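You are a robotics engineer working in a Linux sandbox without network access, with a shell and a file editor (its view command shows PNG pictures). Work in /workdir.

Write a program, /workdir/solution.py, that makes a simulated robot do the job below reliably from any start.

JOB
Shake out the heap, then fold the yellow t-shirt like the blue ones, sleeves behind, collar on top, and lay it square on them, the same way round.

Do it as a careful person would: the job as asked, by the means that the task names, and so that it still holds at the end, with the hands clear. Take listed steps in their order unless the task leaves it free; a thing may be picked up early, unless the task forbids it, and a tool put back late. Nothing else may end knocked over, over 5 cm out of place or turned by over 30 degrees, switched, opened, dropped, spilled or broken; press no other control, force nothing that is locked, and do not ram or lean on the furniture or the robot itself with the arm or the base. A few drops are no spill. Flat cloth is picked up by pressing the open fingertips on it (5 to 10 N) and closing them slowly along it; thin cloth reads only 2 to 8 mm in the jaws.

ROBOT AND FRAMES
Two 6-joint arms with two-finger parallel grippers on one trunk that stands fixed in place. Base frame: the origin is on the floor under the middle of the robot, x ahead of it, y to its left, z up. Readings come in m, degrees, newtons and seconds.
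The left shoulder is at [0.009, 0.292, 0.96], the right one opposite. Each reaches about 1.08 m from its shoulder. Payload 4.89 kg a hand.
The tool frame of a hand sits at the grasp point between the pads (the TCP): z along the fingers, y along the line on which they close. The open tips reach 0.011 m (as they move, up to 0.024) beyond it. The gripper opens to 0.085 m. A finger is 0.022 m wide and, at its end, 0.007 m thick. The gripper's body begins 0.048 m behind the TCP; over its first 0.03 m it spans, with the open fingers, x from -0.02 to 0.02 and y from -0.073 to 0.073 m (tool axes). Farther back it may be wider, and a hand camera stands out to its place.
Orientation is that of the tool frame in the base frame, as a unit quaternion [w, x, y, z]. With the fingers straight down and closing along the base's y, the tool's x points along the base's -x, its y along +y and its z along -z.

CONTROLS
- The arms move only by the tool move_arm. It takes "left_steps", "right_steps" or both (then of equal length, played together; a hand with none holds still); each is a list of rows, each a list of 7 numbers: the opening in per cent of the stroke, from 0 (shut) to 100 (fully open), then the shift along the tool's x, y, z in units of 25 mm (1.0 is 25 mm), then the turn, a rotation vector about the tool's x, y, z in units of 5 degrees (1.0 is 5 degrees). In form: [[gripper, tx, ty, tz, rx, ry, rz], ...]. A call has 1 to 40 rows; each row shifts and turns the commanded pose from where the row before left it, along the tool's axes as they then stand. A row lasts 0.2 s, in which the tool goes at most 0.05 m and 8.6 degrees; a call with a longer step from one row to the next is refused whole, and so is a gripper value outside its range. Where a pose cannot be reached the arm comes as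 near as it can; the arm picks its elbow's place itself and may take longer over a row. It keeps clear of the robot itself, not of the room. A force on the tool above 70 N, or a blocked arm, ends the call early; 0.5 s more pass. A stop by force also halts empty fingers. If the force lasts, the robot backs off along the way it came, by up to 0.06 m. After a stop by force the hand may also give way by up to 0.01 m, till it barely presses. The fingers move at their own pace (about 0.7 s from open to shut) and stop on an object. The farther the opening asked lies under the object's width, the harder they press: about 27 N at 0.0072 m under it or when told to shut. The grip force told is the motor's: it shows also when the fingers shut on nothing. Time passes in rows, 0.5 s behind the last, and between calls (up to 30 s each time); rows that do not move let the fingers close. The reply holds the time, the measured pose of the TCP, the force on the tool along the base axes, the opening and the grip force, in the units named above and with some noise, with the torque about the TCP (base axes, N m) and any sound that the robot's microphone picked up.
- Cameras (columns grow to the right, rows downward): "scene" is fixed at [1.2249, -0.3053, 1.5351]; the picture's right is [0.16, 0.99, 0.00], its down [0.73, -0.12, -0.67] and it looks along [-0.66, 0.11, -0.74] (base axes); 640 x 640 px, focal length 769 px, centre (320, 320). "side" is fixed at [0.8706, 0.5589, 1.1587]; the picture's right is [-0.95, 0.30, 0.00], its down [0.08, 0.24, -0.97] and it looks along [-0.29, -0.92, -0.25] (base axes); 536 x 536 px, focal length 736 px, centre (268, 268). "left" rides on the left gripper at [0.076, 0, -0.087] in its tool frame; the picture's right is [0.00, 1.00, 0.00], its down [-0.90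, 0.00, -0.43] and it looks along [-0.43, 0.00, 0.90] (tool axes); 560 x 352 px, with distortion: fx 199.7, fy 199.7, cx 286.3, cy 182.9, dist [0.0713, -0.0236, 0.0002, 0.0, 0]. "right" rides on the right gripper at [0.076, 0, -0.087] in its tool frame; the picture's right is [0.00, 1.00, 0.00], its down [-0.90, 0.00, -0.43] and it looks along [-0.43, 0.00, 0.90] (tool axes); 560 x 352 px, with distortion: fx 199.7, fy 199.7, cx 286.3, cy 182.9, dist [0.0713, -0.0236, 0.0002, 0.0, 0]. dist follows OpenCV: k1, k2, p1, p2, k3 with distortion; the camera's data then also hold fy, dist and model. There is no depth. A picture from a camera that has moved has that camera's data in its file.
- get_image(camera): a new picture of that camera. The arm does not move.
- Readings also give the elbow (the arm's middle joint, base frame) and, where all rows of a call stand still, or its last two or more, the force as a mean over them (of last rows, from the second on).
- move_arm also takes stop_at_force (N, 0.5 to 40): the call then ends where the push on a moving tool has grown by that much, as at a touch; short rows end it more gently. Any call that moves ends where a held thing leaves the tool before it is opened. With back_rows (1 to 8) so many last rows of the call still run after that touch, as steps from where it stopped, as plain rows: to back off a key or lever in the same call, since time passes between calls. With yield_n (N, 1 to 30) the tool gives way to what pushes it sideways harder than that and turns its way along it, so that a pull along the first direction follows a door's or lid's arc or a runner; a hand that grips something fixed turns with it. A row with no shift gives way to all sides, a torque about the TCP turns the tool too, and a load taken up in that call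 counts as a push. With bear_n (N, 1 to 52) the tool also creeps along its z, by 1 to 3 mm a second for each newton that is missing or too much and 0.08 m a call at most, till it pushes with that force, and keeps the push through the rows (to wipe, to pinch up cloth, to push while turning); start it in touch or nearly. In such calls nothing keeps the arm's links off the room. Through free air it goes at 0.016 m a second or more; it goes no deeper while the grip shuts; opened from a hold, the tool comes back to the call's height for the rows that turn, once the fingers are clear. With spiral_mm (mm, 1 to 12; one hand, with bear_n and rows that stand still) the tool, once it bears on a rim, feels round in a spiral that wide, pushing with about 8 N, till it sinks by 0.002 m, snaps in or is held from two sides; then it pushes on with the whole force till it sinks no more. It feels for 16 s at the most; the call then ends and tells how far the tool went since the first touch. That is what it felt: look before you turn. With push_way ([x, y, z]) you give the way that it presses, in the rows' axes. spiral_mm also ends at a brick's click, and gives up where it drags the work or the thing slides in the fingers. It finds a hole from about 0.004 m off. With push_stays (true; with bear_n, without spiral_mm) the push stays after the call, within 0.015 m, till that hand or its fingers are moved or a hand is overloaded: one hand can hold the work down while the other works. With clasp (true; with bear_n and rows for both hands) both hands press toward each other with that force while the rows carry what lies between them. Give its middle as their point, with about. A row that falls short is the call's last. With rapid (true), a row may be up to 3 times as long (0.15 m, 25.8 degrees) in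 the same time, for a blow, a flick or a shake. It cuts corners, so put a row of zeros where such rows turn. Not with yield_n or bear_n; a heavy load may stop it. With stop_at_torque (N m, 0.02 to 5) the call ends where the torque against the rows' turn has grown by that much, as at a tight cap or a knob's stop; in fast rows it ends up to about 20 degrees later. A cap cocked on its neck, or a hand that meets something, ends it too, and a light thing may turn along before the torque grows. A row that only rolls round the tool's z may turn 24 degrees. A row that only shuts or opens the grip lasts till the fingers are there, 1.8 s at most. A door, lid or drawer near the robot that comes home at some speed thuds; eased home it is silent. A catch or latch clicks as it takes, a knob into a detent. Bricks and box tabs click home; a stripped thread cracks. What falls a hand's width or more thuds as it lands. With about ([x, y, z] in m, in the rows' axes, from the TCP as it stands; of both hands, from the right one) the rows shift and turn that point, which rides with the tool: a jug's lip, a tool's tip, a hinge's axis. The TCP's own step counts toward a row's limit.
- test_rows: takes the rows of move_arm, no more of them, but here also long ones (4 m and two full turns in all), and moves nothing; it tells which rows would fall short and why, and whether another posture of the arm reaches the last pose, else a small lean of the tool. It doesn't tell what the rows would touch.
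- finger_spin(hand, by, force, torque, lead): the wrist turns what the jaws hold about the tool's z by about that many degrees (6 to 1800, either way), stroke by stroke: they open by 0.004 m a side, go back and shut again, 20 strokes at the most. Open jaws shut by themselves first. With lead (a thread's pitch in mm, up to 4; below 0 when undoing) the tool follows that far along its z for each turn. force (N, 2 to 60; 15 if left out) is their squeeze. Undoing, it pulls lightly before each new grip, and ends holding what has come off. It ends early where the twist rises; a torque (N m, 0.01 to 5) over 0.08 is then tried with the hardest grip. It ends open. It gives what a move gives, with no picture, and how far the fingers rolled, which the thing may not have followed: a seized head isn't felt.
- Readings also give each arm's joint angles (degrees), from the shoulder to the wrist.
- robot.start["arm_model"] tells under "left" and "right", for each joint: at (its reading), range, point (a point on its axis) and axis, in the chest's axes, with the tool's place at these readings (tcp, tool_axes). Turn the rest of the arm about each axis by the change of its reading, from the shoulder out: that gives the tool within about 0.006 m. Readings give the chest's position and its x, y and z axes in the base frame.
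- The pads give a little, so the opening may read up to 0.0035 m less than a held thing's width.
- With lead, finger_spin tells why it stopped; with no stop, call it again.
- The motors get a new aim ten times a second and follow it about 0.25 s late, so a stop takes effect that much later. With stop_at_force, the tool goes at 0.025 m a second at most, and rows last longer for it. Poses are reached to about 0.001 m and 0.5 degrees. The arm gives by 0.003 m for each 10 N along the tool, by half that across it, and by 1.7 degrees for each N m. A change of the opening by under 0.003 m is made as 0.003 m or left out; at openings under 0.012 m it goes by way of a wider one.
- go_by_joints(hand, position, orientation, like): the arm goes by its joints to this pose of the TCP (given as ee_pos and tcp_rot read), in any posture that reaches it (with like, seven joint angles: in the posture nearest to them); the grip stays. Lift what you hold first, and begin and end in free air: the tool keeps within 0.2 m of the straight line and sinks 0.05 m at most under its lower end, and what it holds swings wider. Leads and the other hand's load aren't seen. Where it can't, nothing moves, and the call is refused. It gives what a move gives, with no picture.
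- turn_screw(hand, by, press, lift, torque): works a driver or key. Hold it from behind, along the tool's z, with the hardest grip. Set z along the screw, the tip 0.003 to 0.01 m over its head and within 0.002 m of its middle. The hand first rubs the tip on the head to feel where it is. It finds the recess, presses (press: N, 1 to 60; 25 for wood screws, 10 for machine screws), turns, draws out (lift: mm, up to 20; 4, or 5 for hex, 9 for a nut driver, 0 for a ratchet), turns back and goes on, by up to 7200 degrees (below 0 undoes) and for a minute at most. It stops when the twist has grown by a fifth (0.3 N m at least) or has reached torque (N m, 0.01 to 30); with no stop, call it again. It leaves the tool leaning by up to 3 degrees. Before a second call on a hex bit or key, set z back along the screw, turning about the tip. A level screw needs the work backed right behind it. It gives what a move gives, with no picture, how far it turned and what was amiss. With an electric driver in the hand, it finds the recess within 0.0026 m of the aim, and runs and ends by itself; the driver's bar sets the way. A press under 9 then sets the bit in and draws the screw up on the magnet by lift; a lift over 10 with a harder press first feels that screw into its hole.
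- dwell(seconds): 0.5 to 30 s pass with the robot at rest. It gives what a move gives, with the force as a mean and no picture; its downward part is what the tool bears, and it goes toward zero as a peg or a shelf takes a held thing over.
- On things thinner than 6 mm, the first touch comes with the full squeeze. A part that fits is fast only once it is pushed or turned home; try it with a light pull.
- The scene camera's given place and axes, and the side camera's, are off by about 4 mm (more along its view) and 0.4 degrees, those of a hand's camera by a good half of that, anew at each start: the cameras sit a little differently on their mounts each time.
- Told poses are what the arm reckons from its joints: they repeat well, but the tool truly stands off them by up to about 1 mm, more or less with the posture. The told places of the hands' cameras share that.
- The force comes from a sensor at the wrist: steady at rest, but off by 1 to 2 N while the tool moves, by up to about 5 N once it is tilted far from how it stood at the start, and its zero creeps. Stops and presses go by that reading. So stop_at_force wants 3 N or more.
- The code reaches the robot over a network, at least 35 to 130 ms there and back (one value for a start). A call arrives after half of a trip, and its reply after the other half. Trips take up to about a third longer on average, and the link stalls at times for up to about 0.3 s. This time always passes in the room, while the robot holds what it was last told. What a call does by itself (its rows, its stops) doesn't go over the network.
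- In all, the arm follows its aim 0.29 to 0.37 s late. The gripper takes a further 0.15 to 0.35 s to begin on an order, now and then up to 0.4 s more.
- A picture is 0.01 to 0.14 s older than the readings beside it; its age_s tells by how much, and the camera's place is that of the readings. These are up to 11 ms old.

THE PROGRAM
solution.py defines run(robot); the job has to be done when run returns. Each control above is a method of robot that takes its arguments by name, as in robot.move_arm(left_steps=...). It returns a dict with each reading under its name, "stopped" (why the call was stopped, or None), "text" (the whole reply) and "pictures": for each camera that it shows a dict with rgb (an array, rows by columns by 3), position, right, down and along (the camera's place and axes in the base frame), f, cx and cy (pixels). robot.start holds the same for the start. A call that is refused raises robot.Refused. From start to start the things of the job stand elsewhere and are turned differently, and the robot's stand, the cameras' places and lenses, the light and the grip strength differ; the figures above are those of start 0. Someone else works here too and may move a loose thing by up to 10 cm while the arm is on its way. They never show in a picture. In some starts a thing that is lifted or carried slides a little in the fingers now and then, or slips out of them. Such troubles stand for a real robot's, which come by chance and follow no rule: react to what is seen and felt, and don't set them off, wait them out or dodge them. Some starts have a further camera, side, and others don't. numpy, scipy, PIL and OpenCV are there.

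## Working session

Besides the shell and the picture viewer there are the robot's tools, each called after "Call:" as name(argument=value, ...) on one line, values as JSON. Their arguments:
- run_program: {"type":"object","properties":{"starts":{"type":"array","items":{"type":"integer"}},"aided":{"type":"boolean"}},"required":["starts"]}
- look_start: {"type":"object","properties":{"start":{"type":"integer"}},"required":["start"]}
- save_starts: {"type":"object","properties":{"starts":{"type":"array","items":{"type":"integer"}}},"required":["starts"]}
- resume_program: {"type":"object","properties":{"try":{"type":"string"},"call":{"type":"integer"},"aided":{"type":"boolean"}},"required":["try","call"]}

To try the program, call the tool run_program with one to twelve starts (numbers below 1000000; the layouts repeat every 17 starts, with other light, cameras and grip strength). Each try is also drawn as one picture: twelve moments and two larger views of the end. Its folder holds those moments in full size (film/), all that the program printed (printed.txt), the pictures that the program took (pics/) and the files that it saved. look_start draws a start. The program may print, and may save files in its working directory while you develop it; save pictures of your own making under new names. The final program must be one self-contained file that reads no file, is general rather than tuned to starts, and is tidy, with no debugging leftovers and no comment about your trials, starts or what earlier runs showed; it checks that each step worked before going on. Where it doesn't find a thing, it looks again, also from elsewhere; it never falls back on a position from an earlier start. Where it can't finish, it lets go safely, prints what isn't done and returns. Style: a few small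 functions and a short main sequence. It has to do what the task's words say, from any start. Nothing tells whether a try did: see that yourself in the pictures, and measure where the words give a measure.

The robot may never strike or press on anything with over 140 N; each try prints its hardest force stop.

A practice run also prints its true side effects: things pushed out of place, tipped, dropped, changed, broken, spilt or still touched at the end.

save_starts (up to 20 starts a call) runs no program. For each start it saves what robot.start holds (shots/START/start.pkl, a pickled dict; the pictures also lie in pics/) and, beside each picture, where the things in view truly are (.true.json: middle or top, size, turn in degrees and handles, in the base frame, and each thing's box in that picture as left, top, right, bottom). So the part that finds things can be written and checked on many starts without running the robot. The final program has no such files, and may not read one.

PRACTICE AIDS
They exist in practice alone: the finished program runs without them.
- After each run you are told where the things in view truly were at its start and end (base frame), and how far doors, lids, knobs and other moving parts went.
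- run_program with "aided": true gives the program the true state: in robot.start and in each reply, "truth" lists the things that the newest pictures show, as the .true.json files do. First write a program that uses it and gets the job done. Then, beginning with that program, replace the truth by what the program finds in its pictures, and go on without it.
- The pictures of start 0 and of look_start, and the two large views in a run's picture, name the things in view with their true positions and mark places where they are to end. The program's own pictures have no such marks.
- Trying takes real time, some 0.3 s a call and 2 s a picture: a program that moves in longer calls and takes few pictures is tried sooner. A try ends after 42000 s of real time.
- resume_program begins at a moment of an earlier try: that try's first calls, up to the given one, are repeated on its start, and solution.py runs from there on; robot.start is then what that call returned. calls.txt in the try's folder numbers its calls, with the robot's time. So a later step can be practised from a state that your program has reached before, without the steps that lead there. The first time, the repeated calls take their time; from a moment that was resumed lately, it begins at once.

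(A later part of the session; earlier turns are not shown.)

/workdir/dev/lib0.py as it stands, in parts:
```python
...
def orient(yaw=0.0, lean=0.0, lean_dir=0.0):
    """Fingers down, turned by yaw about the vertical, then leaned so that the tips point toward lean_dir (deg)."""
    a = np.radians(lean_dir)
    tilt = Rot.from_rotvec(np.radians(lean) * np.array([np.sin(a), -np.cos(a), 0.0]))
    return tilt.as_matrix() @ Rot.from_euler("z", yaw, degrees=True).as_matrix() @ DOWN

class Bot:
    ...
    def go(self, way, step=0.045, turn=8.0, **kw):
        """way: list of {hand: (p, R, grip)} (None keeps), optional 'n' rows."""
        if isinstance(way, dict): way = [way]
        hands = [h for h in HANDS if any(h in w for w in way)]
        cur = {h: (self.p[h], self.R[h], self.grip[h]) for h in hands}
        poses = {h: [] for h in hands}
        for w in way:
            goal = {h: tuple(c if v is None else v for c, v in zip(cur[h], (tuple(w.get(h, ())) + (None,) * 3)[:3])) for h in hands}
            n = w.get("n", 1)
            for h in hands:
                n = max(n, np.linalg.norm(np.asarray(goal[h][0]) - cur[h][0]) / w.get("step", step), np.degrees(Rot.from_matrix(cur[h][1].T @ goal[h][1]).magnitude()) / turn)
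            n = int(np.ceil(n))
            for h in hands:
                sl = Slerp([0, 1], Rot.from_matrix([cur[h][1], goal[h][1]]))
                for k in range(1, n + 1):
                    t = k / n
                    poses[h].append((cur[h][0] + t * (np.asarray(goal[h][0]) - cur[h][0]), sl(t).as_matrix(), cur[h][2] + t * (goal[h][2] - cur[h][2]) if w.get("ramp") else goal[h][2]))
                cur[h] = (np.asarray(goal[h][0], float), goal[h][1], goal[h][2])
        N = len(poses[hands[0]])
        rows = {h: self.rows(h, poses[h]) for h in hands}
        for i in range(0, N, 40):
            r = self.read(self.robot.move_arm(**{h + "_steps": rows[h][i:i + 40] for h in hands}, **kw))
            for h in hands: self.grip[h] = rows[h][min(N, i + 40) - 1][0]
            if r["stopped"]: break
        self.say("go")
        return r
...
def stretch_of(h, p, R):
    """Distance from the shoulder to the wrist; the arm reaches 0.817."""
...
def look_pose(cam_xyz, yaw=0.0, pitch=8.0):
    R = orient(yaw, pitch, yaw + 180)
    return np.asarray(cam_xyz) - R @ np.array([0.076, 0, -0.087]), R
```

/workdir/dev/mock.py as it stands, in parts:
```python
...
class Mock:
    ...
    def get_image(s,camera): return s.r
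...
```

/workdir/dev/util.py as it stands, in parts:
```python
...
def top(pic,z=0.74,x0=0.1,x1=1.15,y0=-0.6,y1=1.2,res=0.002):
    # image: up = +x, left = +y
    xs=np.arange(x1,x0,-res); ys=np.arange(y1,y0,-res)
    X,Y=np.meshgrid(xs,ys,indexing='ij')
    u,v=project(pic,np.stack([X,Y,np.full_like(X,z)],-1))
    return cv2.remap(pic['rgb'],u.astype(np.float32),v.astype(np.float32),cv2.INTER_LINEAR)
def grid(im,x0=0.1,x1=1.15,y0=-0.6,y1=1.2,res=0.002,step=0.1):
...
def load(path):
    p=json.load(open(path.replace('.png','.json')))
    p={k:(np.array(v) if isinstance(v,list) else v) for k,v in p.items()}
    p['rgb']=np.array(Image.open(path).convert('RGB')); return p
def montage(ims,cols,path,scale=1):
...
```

View /tmp/a.png

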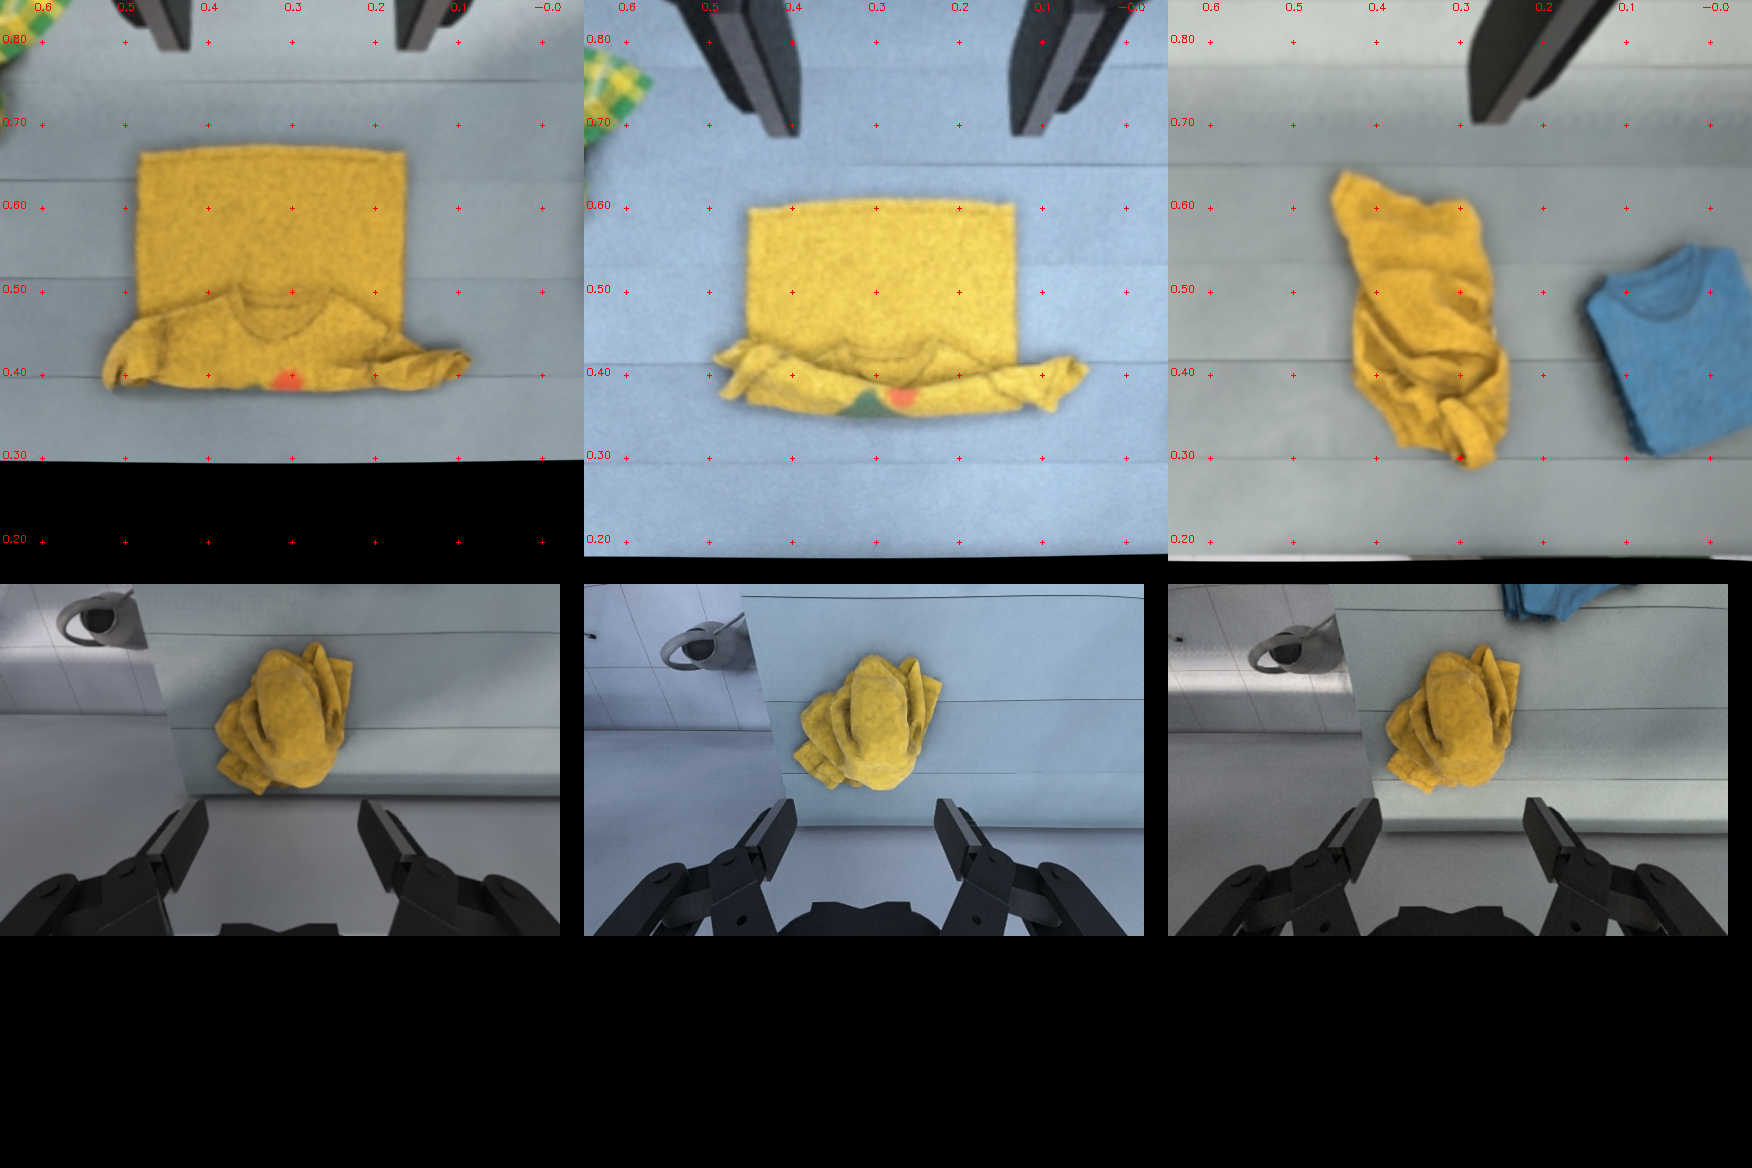

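View /workdir/runs/003_start0/film.png

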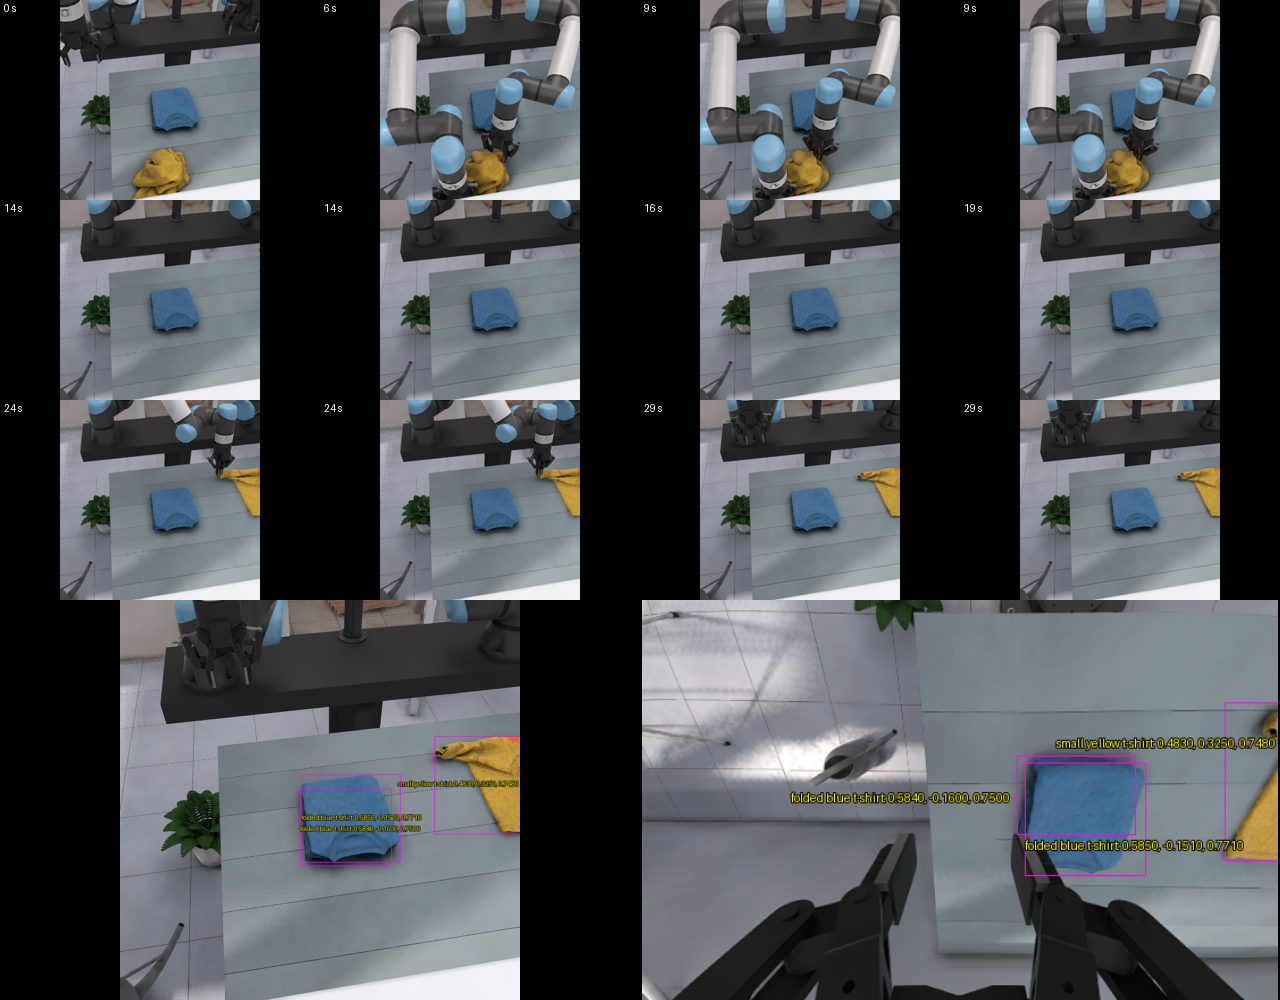

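```bash
cd /workdir/dev; cat > exp3.py <<'E'
import json
def run(robot):
    b = Bot(robot)
    th = [t for t in robot.start["truth"] if "yellow" in t["name"]][0]
    c = np.array(th["centre"])
    json.dump(robot.start["truth"], open("truth.json", "w"))
    b.go({"left": look_pose([0.45, 0.45, 1.3], -90, 8), "right": look_pose([0.45, -0.1, 1.3], 0, 15)})
    robot.get_image(camera="left"); robot.get_image(camera="right")
    def view(cam, pitch):
        for pt in np.arange(pitch, -40, -2.0):
            p, R = look_pose(cam, 0, pt)
            if stretch_of("right", p, R) < 0.8: break
        return p, R
    for d in ([-0.08, 0.0, 1.08], [-0.06, -0.13, 1.04], [-0.08, 0.12, 1.04], [0.04, 0.0, 1.05]):
        b.go({"left": look_pose([0.45, 0.65, 1.2], 0, 0), "right": view([c[0] + d[0], c[1] + d[1], d[2]], 0 if d[0] < 0 else 15)})
        robot.get_image(camera="right")
    if th["centre"][0] == 0.868:
        out = []
        b.go({"left": ([0.5, 0.75, 1.0], orient()), "right": ([0.5, -0.2, 1.0], orient())})
        def test(h, p, R):
            rows = b.rows(h, [(np.array(p) + [0, 0, 0.1], R, 100), (np.array(p), R, 100)])
            r = robot.test_rows(**{h + "_steps": rows})
            out.append([h, list(map(float, p)), R.tolist(), {k: v for k, v in r.items() if k in ("text", "stopped")}])
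            return r
        print(test("left", [0.2, 0.4, 0.77], orient()))
        for yaw, lean in ((0, 0), (0, -25), (90, 0), (-90, 0)):
            for x in (0.2, 0.25, 0.3, 0.35):
                for y in (0.1, 0.25, 0.35, 0.45, 0.55, 0.7):
                    test("left", [x, y, 0.77], orient(yaw, lean, 0))
        for yaw, lean, ld in ((0, 0, 0), (70, 25, 70), (0, 25, 90)):
            for x in (0.2, 0.25, 0.3, 0.35):
                for y in (0.0, 0.15, 0.3, 0.4, 0.5):
                    test("right", [x, y, 0.77], orient(yaw, lean, ld))
        json.dump(out, open("tests.json", "w"))
E
sed -i 's/^        self.say("go")$/        if "short" in r["text"] or r["stopped"]: print("!!", r["stopped"], [l for l in r["text"].split("\\n") if "short" in l])/' lib0.py
cat lib0.py exp3.py > ../solution.py; python3 mock.py 1 2 3 4 5 6 7 8 10 12 15 16 | grep "SHORT\|stance\|START" | tr '\n' ' '; rm -f truth.json
```

```text
START 1    !!! SHORT right 4 [0.846 0.171 1.007] 0.813    !!! SHORT right 5 [0.848 0.213 1.018] 0.829    !!! SHORT right 0 [0.879 0.183 1.021] 0.83    !!! SHORT right 1 [0.909 0.153 1.024] 0.834    !!! SHORT right 2 [0.939 0.123 1.027] 0.84    !!! SHORT right 3 [0.969 0.093 1.03 ] 0.847 START 2 START 3 START 4 START 5    !!! SHORT right 2 [0.923 0.106 1.027] 0.817    !!! SHORT right 3 [0.953 0.076 1.03 ] 0.825 START 6    !!! SHORT right 3 [0.851 0.162 0.998] 0.823    !!! SHORT right 4 [0.853 0.203 1.008] 0.837    !!! SHORT right 5 [0.854 0.245 1.018] 0.855    !!! SHORT right 0 [0.885 0.215 1.021] 0.856    !!! SHORT right 1 [0.915 0.185 1.024] 0.859    !!! SHORT right 2 [0.945 0.155 1.027] 0.863    !!! SHORT right 3 [0.975 0.125 1.03 ] 0.87 START 7 START 8 START 10 START 12 START 15 START 16    !!! SHORT right 11 [0.857 0.18  1.058] 0.823    !!! SHORT right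 0 [0.858 0.148 1.038] 0.813    !!! SHORT right 1 [0.86  0.133 0.991] 0.821    !!! SHORT right 2 [0.859 0.175 0.998] 0.837    !!! SHORT right 3 [0.859 0.217 1.005] 0.854    !!! SHORT right 4 [0.858 0.258 1.011] 0.874    !!! SHORT right 5 [0.857 0.3   1.018] 0.896    !!! SHORT right 0 [0.888 0.27  1.021] 0.895    !!! SHORT right 1 [0.918 0.24  1.024] 0.896    !!! SHORT right 2 [0.948 0.21  1.027] 0.899    !!! SHORT right 3 [0.978 0.18  1.03 ] 0.904 
```

Call:
run_program(starts=[0,1,2,4,5,7,8,9,10,12,15,16], aided=true)

```text
start 0: the program ran to its end; ended at 29 s after 169 calls; force stops 0; side effects: none; picture: runs/004_start0/film.png
truly, at the start (base frame, m): small yellow t-shirt middle [0.868, -0.247, 0.772], its own corners (two of the hem, then the upper outer ends) [[0.79, -0.262, 0.741], [0.86, -0.244, 0.741], [0.93, -0.338, 0.741], [0.803, -0.178, 0.741]], the middle of its top edge [0.954, -0.258, 0.745], 21% lying open; folded blue t-shirt middle [0.585, -0.151, 0.771], turned -91.0 degrees; folded blue t-shirt middle [0.584, -0.16, 0.75], turned -93.0 degrees
truly, at the end (base frame, m): small yellow t-shirt middle [0.868, -0.247, 0.772], its own corners (two of the hem, then the upper outer ends) [[0.79, -0.262, 0.741], [0.86, -0.244, 0.741], [0.93, -0.338, 0.741], [0.803, -0.178, 0.741]], the middle of its top edge [0.954, -0.258, 0.745], 21% lying open; folded blue t-shirt middle [0.585, -0.151, 0.771], turned -91.0 degrees; folded blue t-shirt middle [0.584, -0.16, 0.75], turned -93.0 degrees; green napkin middle [0.785, 0.714, 0.761], its own corners [[0.748, 0.725, 0.741], [0.684, 0.653, 0.741], [0.856, 0.564, 0.741], [0.859, 0.808, 0.741]], 33% lying open
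{'stopped': None, 'text': "left hand would fall short: row 1, 2 (row 1: the arm would meet the robot's body; short by 0.09 m and 0.0 degrees; no clear posture reaches the last pose from here; it does with the tool turned by [0.0, 15.0, 0.0] degrees about the base axes)", 'left hand would fall short': "row 1, 2 (row 1: the arm would meet the robot's body; short by 0.09 m and 0.0 degrees; no clear posture reaches the last pose from here; it does with the tool turned by [0.0, 15.0, 0.0] degrees about the base axes)", 'truth': [{'name': 'small yellow t-shirt', 'centre': [0.868, -0.247, 0.772], 'corners': [[0.972, -0.277, 0.742], [0.784, -0.158, 0.743], [0.761, -0.21, 0.744], [0.931, -0.357, 0.748]], 'top_z': 0.851, 'own_corners': [[0.79, -0.262, 0.741], [0.86, -0.244, 0.741], [0.93, -0.338, 0.741], [0.803, -0.178, 0.741]], 'lies_open': 0.21, 'neck': [0.954, -0.258, 0.745]}, {'name': 'folded blue t-shirt', 'centre': [0.585, -0.151, 0.771], 'size': [0.189, 0.229, 0.021], 'yaw': -91.0, 'tilt': 0, 'foot_top_z': [0.761, 0.782]}, {'name': 'folded blue t-shirt', 'centre': [0.584, -0.16, 0.75], 'size': [0.189, 0.229, 0.021], 'yaw': -93.0, 'tilt': 0, 'foot_top_z': [0.738, 0.762]}, {'name': 'green napkin', 'centre': [0.785, 0.714, 0.761], 'corners': [[0.924, 0.789, 0.748], [0.841, 0.827, 0.755], [0.684, 0.653, 0.741], [0.856, 0.564, 0.741]], 'top_z': 0.813, 'own_corners': [[0.748, 0.725, 0.741], [0.684, 0.653, 0.741], [0.856, 0.564, 0.741], [0.859, 0.808, 0.741]], 'lies_open': 0.33}], 'pictures': {}}

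start 1: the program ran to its end; ended at 11 s after 11 calls; force stops 0; side effects: none; picture: runs/004_start1/film.png
truly, at the start (base frame, m): small yellow t-shirt middle [0.815, 0.093, 0.772], its own corners (two of the hem, then the upper outer ends) [[0.737, 0.081, 0.741], [0.808, 0.096, 0.741], [0.874, 0.0, 0.741], [0.753, 0.165, 0.741]], the middle of its top edge [0.901, 0.079, 0.745], 21% lying open; folded blue t-shirt middle [0.577, 0.184, 0.771], turned -88.0 degrees; folded blue t-shirt middle [0.576, 0.176, 0.75], turned -91.0 degrees
truly, at the end (base frame, m): small yellow t-shirt middle [0.815, 0.093, 0.772], its own corners (two of the hem, then the upper outer ends) [[0.737, 0.081, 0.741], [0.808, 0.096, 0.741], [0.874, 0.0, 0.741], [0.753, 0.165, 0.741]], the middle of its top edge [0.901, 0.079, 0.745], 21% lying open; folded blue t-shirt middle [0.577, 0.184, 0.771], turned -88.0 degrees; folded blue t-shirt middle [0.576, 0.176, 0.75], turned -91.0 degrees
!! None ['right hand out of reach, approached as far as the arm can: row 6 (row 6: joint 3 at its end (1 is at the shoulder); short by 0.028 m and 4.0 degrees)']
!! None ['right hand out of reach, approached as far as the arm can: row 1 (row 1: joint 3 at its end (1 is at the shoulder); short by 0.02 m and 0.0 degrees)']

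start 2: the program ran to its end; ended at 14 s after 11 calls; force stops 0; side effects: none; picture: runs/004_start2/film.png
truly, at the start (base frame, m): small yellow t-shirt middle [0.677, -0.077, 0.772], its own corners (two of the hem, then the upper outer ends) [[0.599, -0.091, 0.741], [0.67, -0.074, 0.741], [0.738, -0.168, 0.741], [0.613, -0.007, 0.741]], the middle of its top edge [0.763, -0.088, 0.745], 20% lying open; folded blue t-shirt middle [0.432, 0.054, 0.771], turned -69.0 degrees; folded blue t-shirt middle [0.435, 0.048, 0.75], turned -72.0 degrees
truly, at the end (base frame, m): small yellow t-shirt middle [0.677, -0.077, 0.772], its own corners (two of the hem, then the upper outer ends) [[0.599, -0.091, 0.741], [0.67, -0.074, 0.741], [0.738, -0.168, 0.741], [0.613, -0.007, 0.741]], the middle of its top edge [0.763, -0.088, 0.745], 20% lying open; folded blue t-shirt middle [0.432, 0.054, 0.771], turned -69.0 degrees; folded blue t-shirt middle [0.435, 0.048, 0.75], turned -72.0 degrees

start 4: the program ran to its end; ended at 13 s after 11 calls; force stops 0; side effects: none; picture: runs/004_start4/film.png
truly, at the start (base frame, m): small yellow t-shirt middle [0.762, -0.004, 0.772], its own corners (two of the hem, then the upper outer ends) [[0.683, 0.005, 0.741], [0.756, 0.0, 0.741], [0.793, -0.11, 0.741], [0.721, 0.081, 0.741]], the middle of its top edge [0.84, -0.042, 0.745], 20% lying open; folded blue t-shirt middle [0.469, -0.022, 0.771], turned -80.0 degrees; folded blue t-shirt middle [0.471, -0.024, 0.75], turned -83.0 degrees
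truly, at the end (base frame, m): small yellow t-shirt middle [0.762, -0.004, 0.772], its own corners (two of the hem, then the upper outer ends) [[0.683, 0.005, 0.741], [0.756, 0.0, 0.741], [0.793, -0.11, 0.741], [0.721, 0.081, 0.741]], the middle of its top edge [0.84, -0.042, 0.745], 20% lying open

start 5: the program ran to its end; ended at 13 s after 11 calls; force stops 0; side effects: none; picture: runs/004_start5/film.png
truly, at the start (base frame, m): small yellow t-shirt middle [0.799, 0.076, 0.772], its own corners (two of the hem, then the upper outer ends) [[0.725, 0.048, 0.741], [0.792, 0.077, 0.741], [0.875, -0.004, 0.741], [0.724, 0.133, 0.741]], the middle of its top edge [0.886, 0.079, 0.745], 21% lying open; folded blue t-shirt middle [0.503, 0.166, 0.771], turned -59.0 degrees; folded blue t-shirt middle [0.505, 0.155, 0.75], turned -61.0 degrees
truly, at the end (base frame, m): small yellow t-shirt middle [0.799, 0.076, 0.772], its own corners (two of the hem, then the upper outer ends) [[0.725, 0.048, 0.741], [0.792, 0.077, 0.741], [0.875, -0.004, 0.741], [0.724, 0.133, 0.741]], the middle of its top edge [0.886, 0.079, 0.745], 21% lying open
!! None ['right hand out of reach, approached as far as the arm can: row 4 (row 4: joint 3 at its end (1 is at the shoulder); short by 0.032 m and 0.0 degrees)']

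start 7: the program ran to its end; ended at 14 s after 11 calls; force stops 0; side effects: none; picture: runs/004_start7/film.png
truly, at the start (base frame, m): small yellow t-shirt middle [0.693, -0.268, 0.772], its own corners (two of the hem, then the upper outer ends) [[0.613, -0.267, 0.741], [0.686, -0.264, 0.741], [0.735, -0.37, 0.741], [0.643, -0.187, 0.741]], the middle of its top edge [0.775, -0.297, 0.745], 20% lying open; folded blue t-shirt middle [0.383, -0.181, 0.771], turned -112.0 degrees; folded blue t-shirt middle [0.377, -0.184, 0.75], turned -114.0 degrees
truly, at the end (base frame, m): small yellow t-shirt middle [0.693, -0.268, 0.772], its own corners (two of the hem, then the upper outer ends) [[0.613, -0.267, 0.741], [0.686, -0.264, 0.741], [0.735, -0.37, 0.741], [0.643, -0.187, 0.741]], the middle of its top edge [0.775, -0.297, 0.745], 20% lying open; green napkin middle [0.685, 0.714, 0.761], its own corners [[0.648, 0.725, 0.741], [0.584, 0.653, 0.741], [0.756, 0.564, 0.741], [0.759, 0.808, 0.741]], 33% lying open; folded blue t-shirt middle [0.383, -0.181, 0.771], turned -112.0 degrees

start 8: the program ran to its end; ended at 12 s after 11 calls; force stops 0; side effects: none; picture: runs/004_start8/film.png
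truly, at the start (base frame, m): small yellow t-shirt middle [0.743, 0.08, 0.772], its own corners (two of the hem, then the upper outer ends) [[0.664, 0.084, 0.741], [0.737, 0.084, 0.741], [0.781, -0.024, 0.741], [0.697, 0.162, 0.741]], the middle of its top edge [0.824, 0.048, 0.745], 21% lying open; folded blue t-shirt middle [0.526, 0.113, 0.771], turned -96.0 degrees; folded blue t-shirt middle [0.523, 0.1, 0.75], turned -98.0 degrees
truly, at the end (base frame, m): small yellow t-shirt middle [0.743, 0.08, 0.772], its own corners (two of the hem, then the upper outer ends) [[0.664, 0.084, 0.741], [0.737, 0.084, 0.741], [0.781, -0.024, 0.741], [0.697, 0.162, 0.741]], the middle of its top edge [0.824, 0.048, 0.745], 21% lying open; folded blue t-shirt middle [0.526, 0.113, 0.771], turned -96.0 degrees

start 9: the program ran to its end; ended at 12 s after 11 calls; force stops 0; side effects: none; picture: runs/004_start9/film.png
truly, at the start (base frame, m): small yellow t-shirt middle [0.676, -0.035, 0.772], its own corners (two of the hem, then the upper outer ends) [[0.6, -0.057, 0.741], [0.668, -0.033, 0.741], [0.746, -0.121, 0.741], [0.605, 0.028, 0.741]], the middle of its top edge [0.763, -0.039, 0.745], 21% lying open; folded blue t-shirt middle [0.381, 0.062, 0.771], turned -66.0 degrees; folded blue t-shirt middle [0.383, 0.053, 0.75], turned -69.0 degrees
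truly, at the end (base frame, m): small yellow t-shirt middle [0.676, -0.035, 0.772], its own corners (two of the hem, then the upper outer ends) [[0.6, -0.057, 0.741], [0.668, -0.033, 0.741], [0.746, -0.121, 0.741], [0.605, 0.028, 0.741]], the middle of its top edge [0.763, -0.039, 0.745], 21% lying open; folded blue t-shirt middle [0.381, 0.062, 0.771], turned -66.0 degrees; folded blue t-shirt middle [0.383, 0.053, 0.75], turned -69.0 degrees

start 10: the program ran to its end; ended at 11 s after 11 calls; force stops 0; side effects: none; picture: runs/004_start10/film.png
truly, at the start (base frame, m): small yellow t-shirt middle [0.816, -0.246, 0.772], its own corners (two of the hem, then the upper outer ends) [[0.737, -0.238, 0.741], [0.81, -0.242, 0.741], [0.849, -0.352, 0.741], [0.774, -0.162, 0.741]], the middle of its top edge [0.896, -0.282, 0.745], 21% lying open; folded blue t-shirt middle [0.478, -0.235, 0.771], turned -99.0 degrees; folded blue t-shirt middle [0.475, -0.249, 0.75], turned -101.0 degrees
truly, at the end (base frame, m): small yellow t-shirt middle [0.816, -0.246, 0.772], its own corners (two of the hem, then the upper outer ends) [[0.737, -0.238, 0.741], [0.81, -0.242, 0.741], [0.849, -0.352, 0.741], [0.774, -0.162, 0.741]], the middle of its top edge [0.896, -0.282, 0.745], 21% lying open; green napkin middle [0.785, 0.714, 0.761], its own corners [[0.748, 0.725, 0.741], [0.684, 0.653, 0.741], [0.856, 0.564, 0.741], [0.859, 0.808, 0.741]], 33% lying open

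start 12: the program ran to its end; ended at 15 s after 11 calls; force stops 0; side effects: none; picture: runs/004_start12/film.png
truly, at the start (base frame, m): small yellow t-shirt middle [0.717, 0.096, 0.772], its own corners (two of the hem, then the upper outer ends) [[0.643, 0.066, 0.741], [0.709, 0.097, 0.741], [0.795, 0.018, 0.741], [0.64, 0.151, 0.741]], the middle of its top edge [0.804, 0.101, 0.745], 20% lying open; folded blue t-shirt middle [0.518, 0.242, 0.771], turned -70.0 degrees; folded blue t-shirt middle [0.521, 0.236, 0.75], turned -73.0 degrees
truly, at the end (base frame, m): small yellow t-shirt middle [0.717, 0.096, 0.772], its own corners (two of the hem, then the upper outer ends) [[0.643, 0.066, 0.741], [0.709, 0.097, 0.741], [0.795, 0.018, 0.741], [0.64, 0.151, 0.741]], the middle of its top edge [0.804, 0.101, 0.745], 20% lying open; folded blue t-shirt middle [0.518, 0.242, 0.771], turned -70.0 degrees; folded blue t-shirt middle [0.521, 0.236, 0.75], turned -73.0 degrees

start 15: the program ran to its end; ended at 12 s after 11 calls; force stops 0; side effects: none; picture: runs/004_start15/film.png
truly, at the start (base frame, m): small yellow t-shirt middle [0.859, -0.206, 0.772], its own corners (two of the hem, then the upper outer ends) [[0.784, -0.181, 0.741], [0.854, -0.201, 0.741], [0.869, -0.316, 0.741], [0.837, -0.115, 0.741]], the middle of its top edge [0.929, -0.258, 0.745], 20% lying open; folded blue t-shirt middle [0.5, -0.195, 0.771], turned -88.0 degrees; folded blue t-shirt middle [0.5, -0.202, 0.75], turned -90.0 degrees
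truly, at the end (base frame, m): small yellow t-shirt middle [0.859, -0.206, 0.772], its own corners (two of the hem, then the upper outer ends) [[0.784, -0.181, 0.741], [0.854, -0.201, 0.741], [0.869, -0.316, 0.741], [0.837, -0.115, 0.741]], the middle of its top edge [0.929, -0.258, 0.745], 20% lying open

start 16: the program ran to its end; ended at 12 s after 11 calls; force stops 0; side effects: none; picture: runs/004_start16/film.png
truly, at the start (base frame, m): small yellow t-shirt middle [0.824, 0.18, 0.772], its own corners (two of the hem, then the upper outer ends) [[0.748, 0.157, 0.741], [0.816, 0.182, 0.741], [0.894, 0.095, 0.741], [0.753, 0.242, 0.741]], the middle of its top edge [0.911, 0.176, 0.745], 21% lying open; folded blue t-shirt middle [0.56, 0.264, 0.771], turned -68.0 degrees; folded blue t-shirt middle [0.562, 0.257, 0.75], turned -71.0 degrees
truly, at the end (base frame, m): small yellow t-shirt middle [0.824, 0.18, 0.772], its own corners (two of the hem, then the upper outer ends) [[0.748, 0.157, 0.741], [0.816, 0.182, 0.741], [0.894, 0.095, 0.741], [0.753, 0.242, 0.741]], the middle of its top edge [0.911, 0.176, 0.745], 21% lying open; folded blue t-shirt middle [0.56, 0.264, 0.771], turned -68.0 degrees; folded blue t-shirt middle [0.562, 0.257, 0.75], turned -71.0 degrees
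!! None ['right hand out of reach, approached as far as the arm can: row 12 (row 12: joint 3 at its end (1 is at the shoulder); short by 0.01 m and 1.0 degrees)']
!! None ['right hand out of reach, approached as far as the arm can: row 2 (row 2: joint 3 at its end (1 is at the shoulder); short by 0.009 m and 1.0 degrees)']
!! None ['right hand out of reach, approached as far as the arm can: row 1 (row 1: joint 3 at its end (1 is at the shoulder); short by 0.032 m and 4.0 degrees)']
```

```bash
cd /workdir/dev; python3 - <<'E'
import json,re,numpy as np
T=json.load(open('/workdir/runs/004_start0/tests.json'))[1:]
why={}
def code(t):
    t=t['text']
    if 'short' not in t: return '   .    '
    m=re.search(r'row \d: (.*?); short by ([\d.]+)',t)
    k=why.setdefault(m.group(1),chr(65+len(why)))
    return f' {k}{float(m.group(2)):.3f} '
i=0
for name in ['L 0,0','L 0,-25','L 90','L -90']:
    print(name,'y= .1 .25 .35 .45 .55 .7')
    for x in (0.2,.25,.3,.35):
        print(x,'\t',''.join(code(T[i+k][3]) for k in range(6))); i+=6
for name in ['R 0','R 70,25','R 0,25->y']:
    print(name,'y= 0 .15 .3 .4 .5')
    for x in (0.2,.25,.3,.35):
        print(x,'\t',''.join(code(T[i+k][3]) for k in range(5))); i+=5
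print(why)
E
python3 - <<'E'
from util import *
import glob
ims=[]
for s in [0,2,9,15]:
    th=[t for t in json.load(open(f'/workdir/runs/004_start{s}/truth.json')) if 'yellow' in t['name']][0]; c=th['centre']
    for f in sorted(glob.glob(f'/workdir/runs/004_start{s}/pics/*_right.png'))[2:]:
        k=dict(x0=c[0]-.18,x1=c[0]+.18,y0=c[1]-.18,y1=c[1]+.18,res=0.001)
        im=top(load(f),z=0.743,**k)
        for p in th['own_corners']: cv2.circle(im,(int((k['y1']-p[1])/.001),int((k['x1']-p[0])/.001)),3,(255,0,255),-1)
        ims.append(im[:360,:360])
montage(ims,4,'/tmp/a.png')
ims=[]
for s in [0,2,9,16]:
    for cam in ['left','right']:
        f=sorted(glob.glob(f'/workdir/runs/004_start{s}/pics/*_{cam}.png'))[1]
        k=dict(x0=0,x1=1.1,y0=-.6,y1=1.2,res=0.003)
        ims.append(grid(top(load(f),**k),**k))
montage(ims,2,'/tmp/b.png')
E
```

```text
L 0,0 y= .1 .25 .35 .45 .55 .7
0.2 	    .     A0.128  A0.110  A0.075  A0.021    .    
0.25 	    .     A0.044  A0.038  A0.009  A0.074    .    
0.3 	    .       .     A0.051  A0.061    .       .    
0.35 	    .       .       .       .       .       .    
L 0,-25 y= .1 .25 .35 .45 .55 .7
0.2 	    .       .     A0.009  A0.039    .       .    
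0.25 	    .       .       .       .       .       .    
0.3 	    .       .       .       .       .       .    
0.35 	    .       .       .       .       .       .    
L 90 y= .1 .25 .35 .45 .55 .7
0.2 	  A0.041  A0.076  A0.123  A0.089  A0.036    .    
0.25 	    .     A0.044  A0.010  A0.027  A0.074    .    
0.3 	    .       .     A0.051  A0.061    .       .    
0.35 	    .       .       .       .       .       .    
L -90 y= .1 .25 .35 .45 .55 .7
0.2 	  A0.041  A0.106  A0.113  A0.063  B0.006  B0.007 
0.25 	    .     A0.044  A0.015  A0.005  A0.074    .    
0.3 	    .       .     A0.051  A0.061    .       .    
0.35 	    .       .       .       .       .       .    
R 0 y= 0 .15 .3 .4 .5
0.2 	    .       .     C0.099  C0.184  C0.279 
0.25 	    .       .     C0.070  C0.167  C0.250 
0.3 	    .       .     C0.050  C0.130  C0.192 
0.35 	    .       .       .       .     D0.065 
R 70,25 y= 0 .15 .3 .4 .5
0.2 	  A0.044  A0.044  C0.096  C0.190  C0.270 
0.25 	    .       .     C0.072  C0.149  C0.221 
0.3 	    .       .     C0.023  C0.088  C0.082 
0.35 	    .       .       .       .     C0.036 
R 0,25->y y= 0 .15 .3 .4 .5
0.2 	    .       .     C0.087  C0.152  C0.252 
0.25 	    .       .     C0.031  C0.133  C0.225 
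0.3 	    .       .     C0.010  C0.102  C0.179 
0.35 	    .       .       .       .       .    
{"the arm would meet the robot's body": 'A', 'joint 6 at its end (1 is at the shoulder)': 'B', 'the arm would meet the other arm': 'C', 'joint 3 at its end (1 is at the shoulder)': 'D'}
```

View /tmp/a.png

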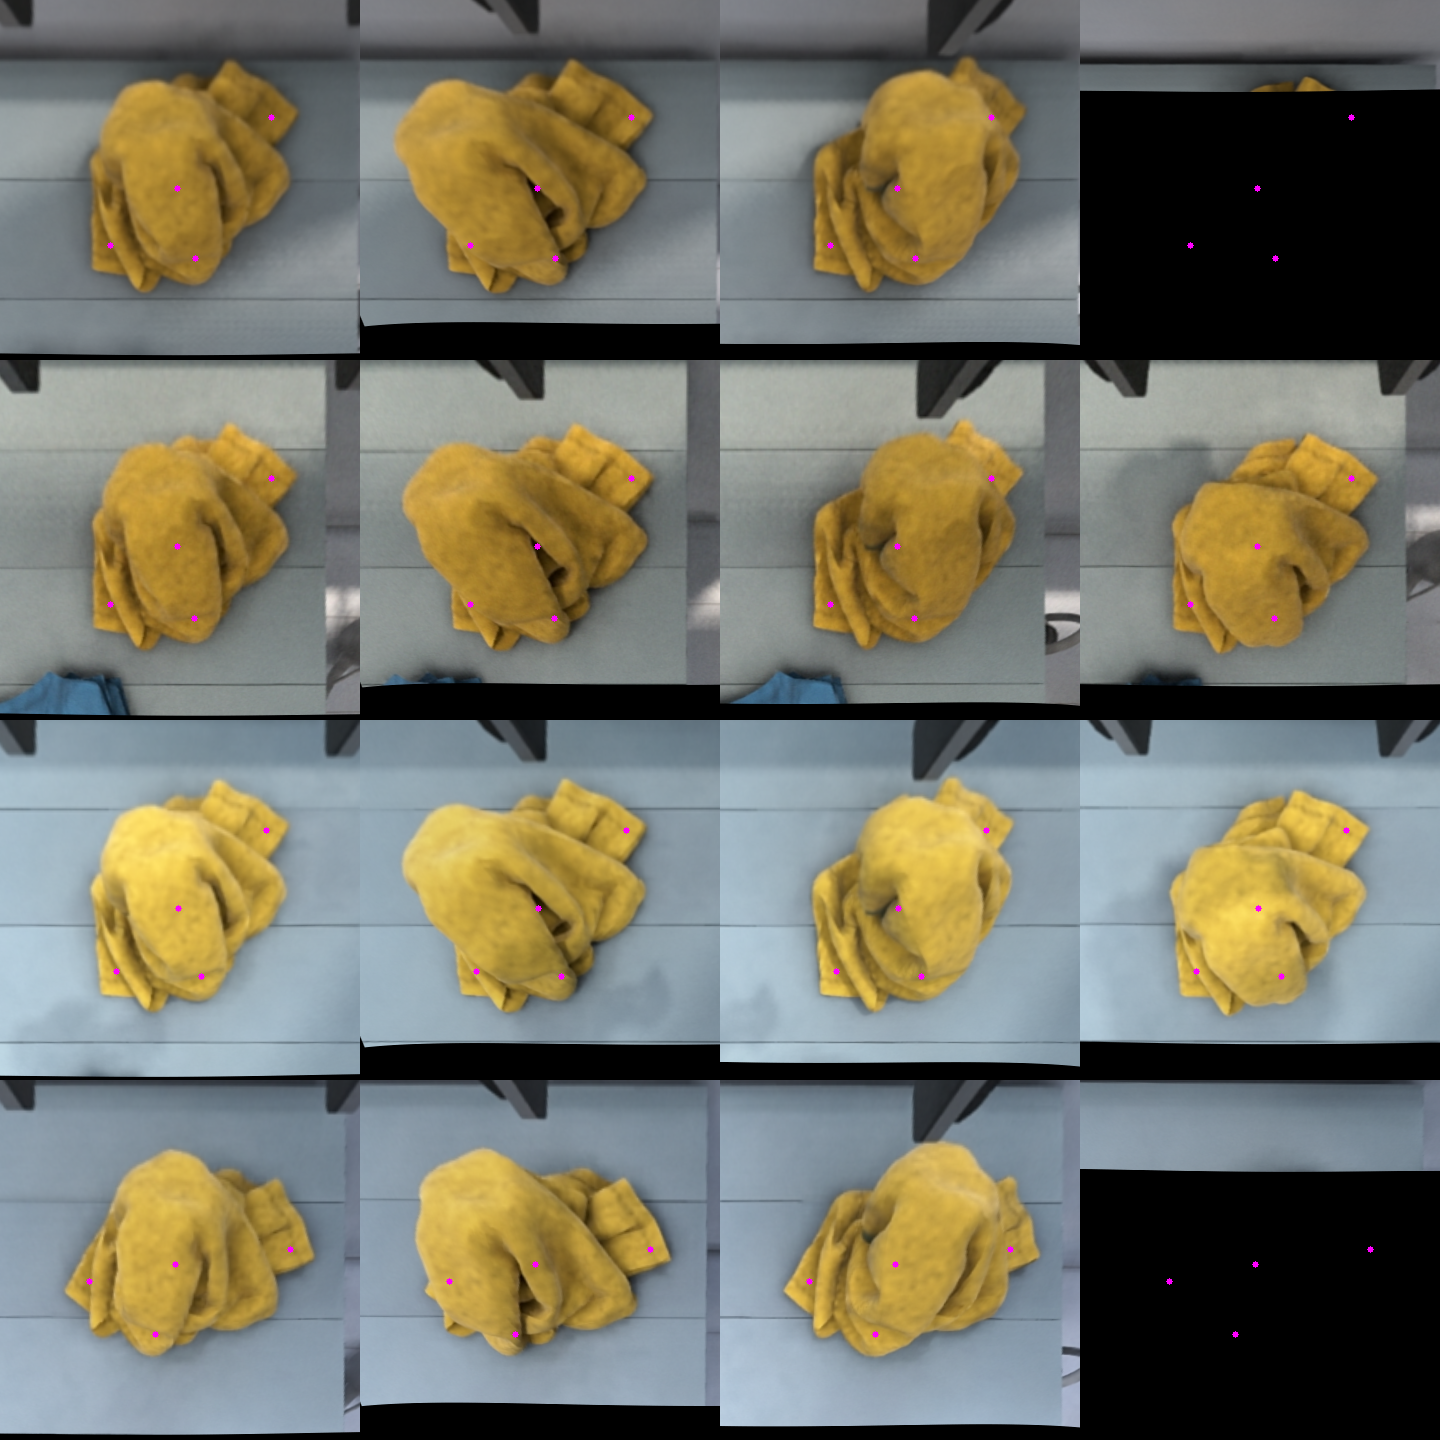

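View /tmp/b.png

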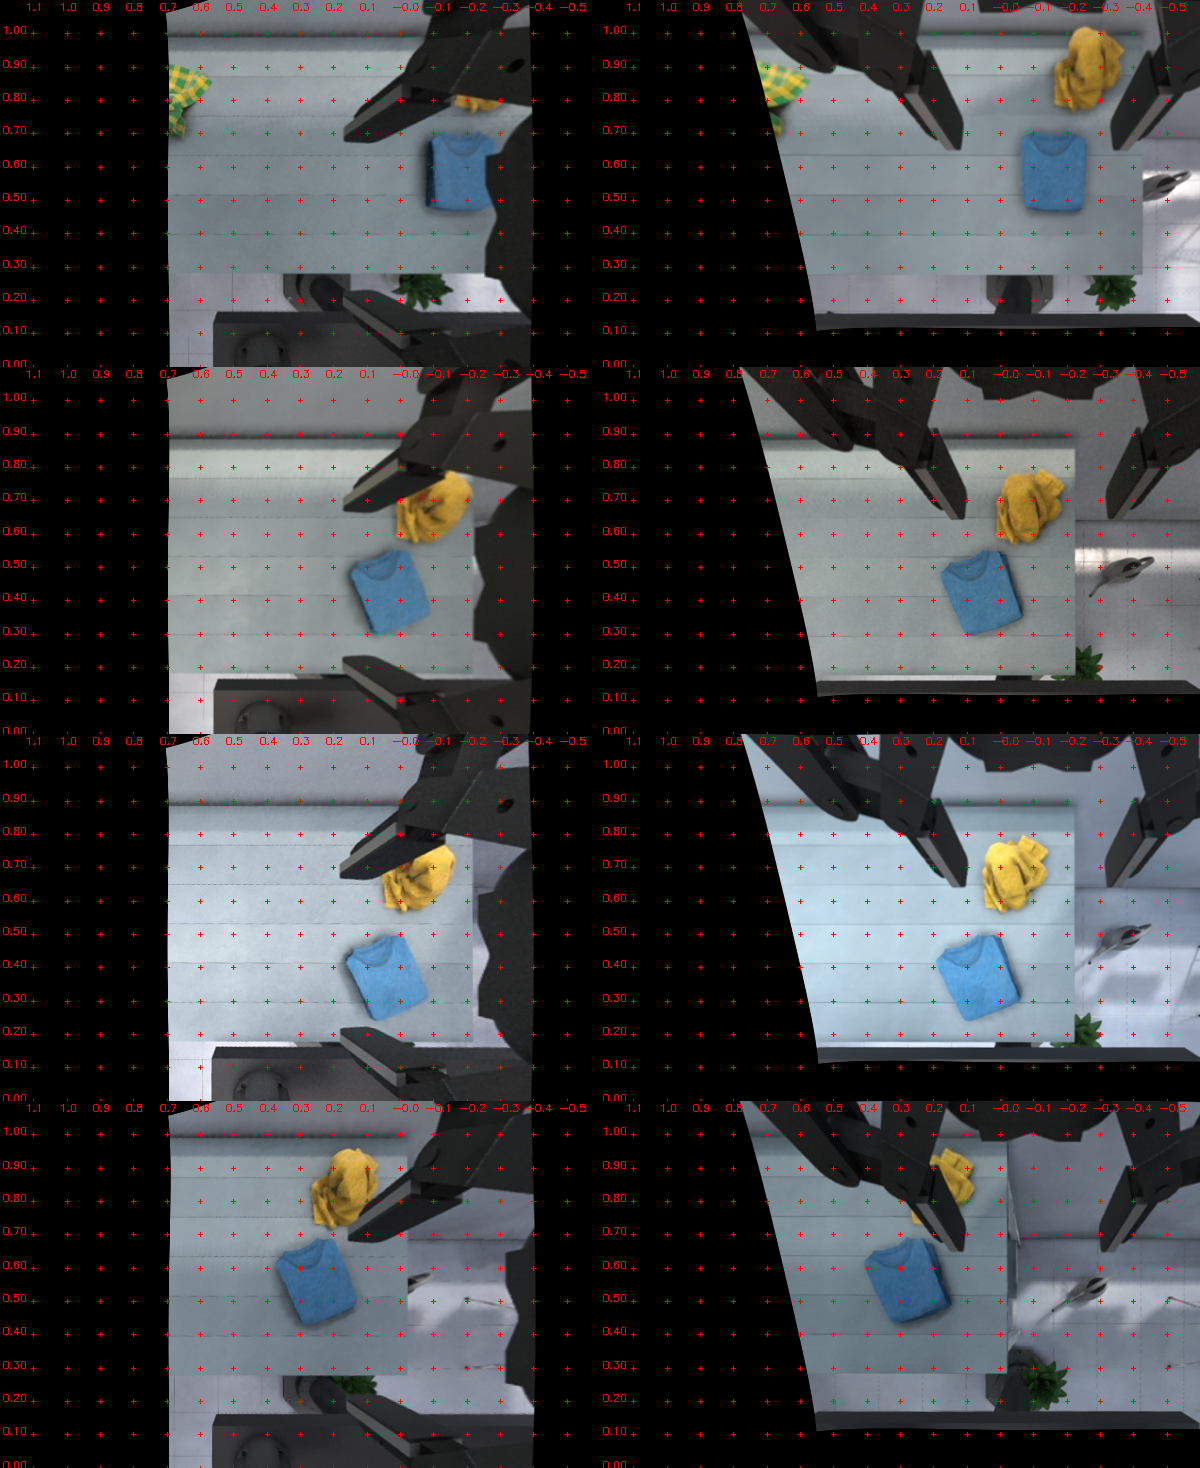

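```bash
cd /workdir/dev; cat > kin.py <<'E'
import numpy as np
from scipy.spatial.transform import Rotation as Rot
BASE = {"left": np.array([0.06, 0.42, 0.96]), "right": np.array([0.06, -0.42, 0.96])}
UP = np.array([0.0, 0.0, 1.0])
def unit(v): return v / np.maximum(np.linalg.norm(v, axis=-1, keepdims=True), 1e-9)
def arm_shape(hand, tcp, R):
    side = 1 if hand == "left" else -1
    base, z = BASE[hand], R[..., 2]
    wrist = tcp - 0.242 * z
    w = wrist - base
    r = np.hypot(w[:, 0], w[:, 1])
    a = np.arctan2(w[:, 1], w[:, 0]) + side * np.arcsin(np.minimum(1, 0.134 / r))
    out = np.stack([np.cos(a), np.sin(a), 0 * a], 1)
    inward = side * np.cross(out, UP)
    knuckle = wrist - 0.1 * unit(side * np.cross(inward, z))
    fore = knuckle - 0.134 * inward
    span = np.linalg.norm(fore - base, axis=1, keepdims=True)
    way = (fore - base) / span
    along = np.minimum((span ** 2 + 0.425 ** 2 - 0.392 ** 2) / (2 * span), 0.425)
    elbow = base + along * way + np.sqrt(0.425 ** 2 - along ** 2) * side * np.cross(inward, way)
    links = [(base + 0.07*inward, base + 0.15 * inward, 2, 0.065), (base + 0.138 * inward, elbow + 0.138 * inward, 7, 0.06), (elbow, fore, 6, 0.05),
             (fore, knuckle, 3, 0.05), (knuckle-0.4*(wrist-knuckle), wrist, 3, 0.05), (wrist - 0.05 * z, tcp - 0.08 * z, 5, 0.048), (tcp - 0.03 * z, tcp + R @ [0.076, 0, -0.087], 2, 0.03)]
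    balls = np.stack([p + t * (q - p) for p, q, n, _ in links for t in np.linspace(0, 1, n)], 1)
    radii = np.array([s for _, _, n, s in links for _ in range(n)])
    slack = np.minimum(0.817 - span[:, 0], r - 0.27)
    return balls, radii, slack
def gap(A, B):
    return (np.linalg.norm(A[0][:, None, :, None] - B[0][None, :, None], axis=-1) - A[1][:, None] - B[1]).min((2, 3))
E
python3 - <<'E'
from kin import *
import json,re
from lib0 import orient
T=json.load(open('/workdir/runs/004_start0/tests.json'))[1:]
L=arm_shape('left',np.array([[0.5,0.75,1.0]]),orient()[None])
R=Rot.from_quat([0.001,1,0,-0.001]).as_matrix()
print(arm_shape('left',np.array([[0.5544, 0.0778, 1.097]]),R[None])[0][0,[8,14,17,20]].round(3), 'elbow 0.1471, 0.3781, 1.3741')
res=[]
for h,p,R,t in T:
    if h=='right':
        A=arm_shape(h,np.array([p,np.add(p,[0,0,.1])]),np.array([R,R]))
        g=gap(A,L).min()
        if -0.06<g<0.08 and A[2].min()>0: res.append((round(g,3),'other' in t['text']))
print(sorted(res))
E
```

```text
[[0.098 0.256 1.374]
 [0.512 0.239 1.339]
 [0.462 0.115 1.339]
 [0.555 0.078 1.339]] elbow 0.1471, 0.3781, 1.3741
[(np.float64(-0.057), True), (np.float64(-0.052), True), (np.float64(-0.047), True), (np.float64(-0.041), True), (np.float64(-0.033), True), (np.float64(-0.032), True), (np.float64(-0.03), True), (np.float64(-0.027), True), (np.float64(-0.023), True), (np.float64(-0.02), True), (np.float64(-0.019), True), (np.float64(-0.016), True), (np.float64(0.006), False), (np.float64(0.007), False), (np.float64(0.01), False), (np.float64(0.014), False), (np.float64(0.014), True), (np.float64(0.017), False), (np.float64(0.021), False), (np.float64(0.06), False), (np.float64(0.064), False), (np.float64(0.077), False)]
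```

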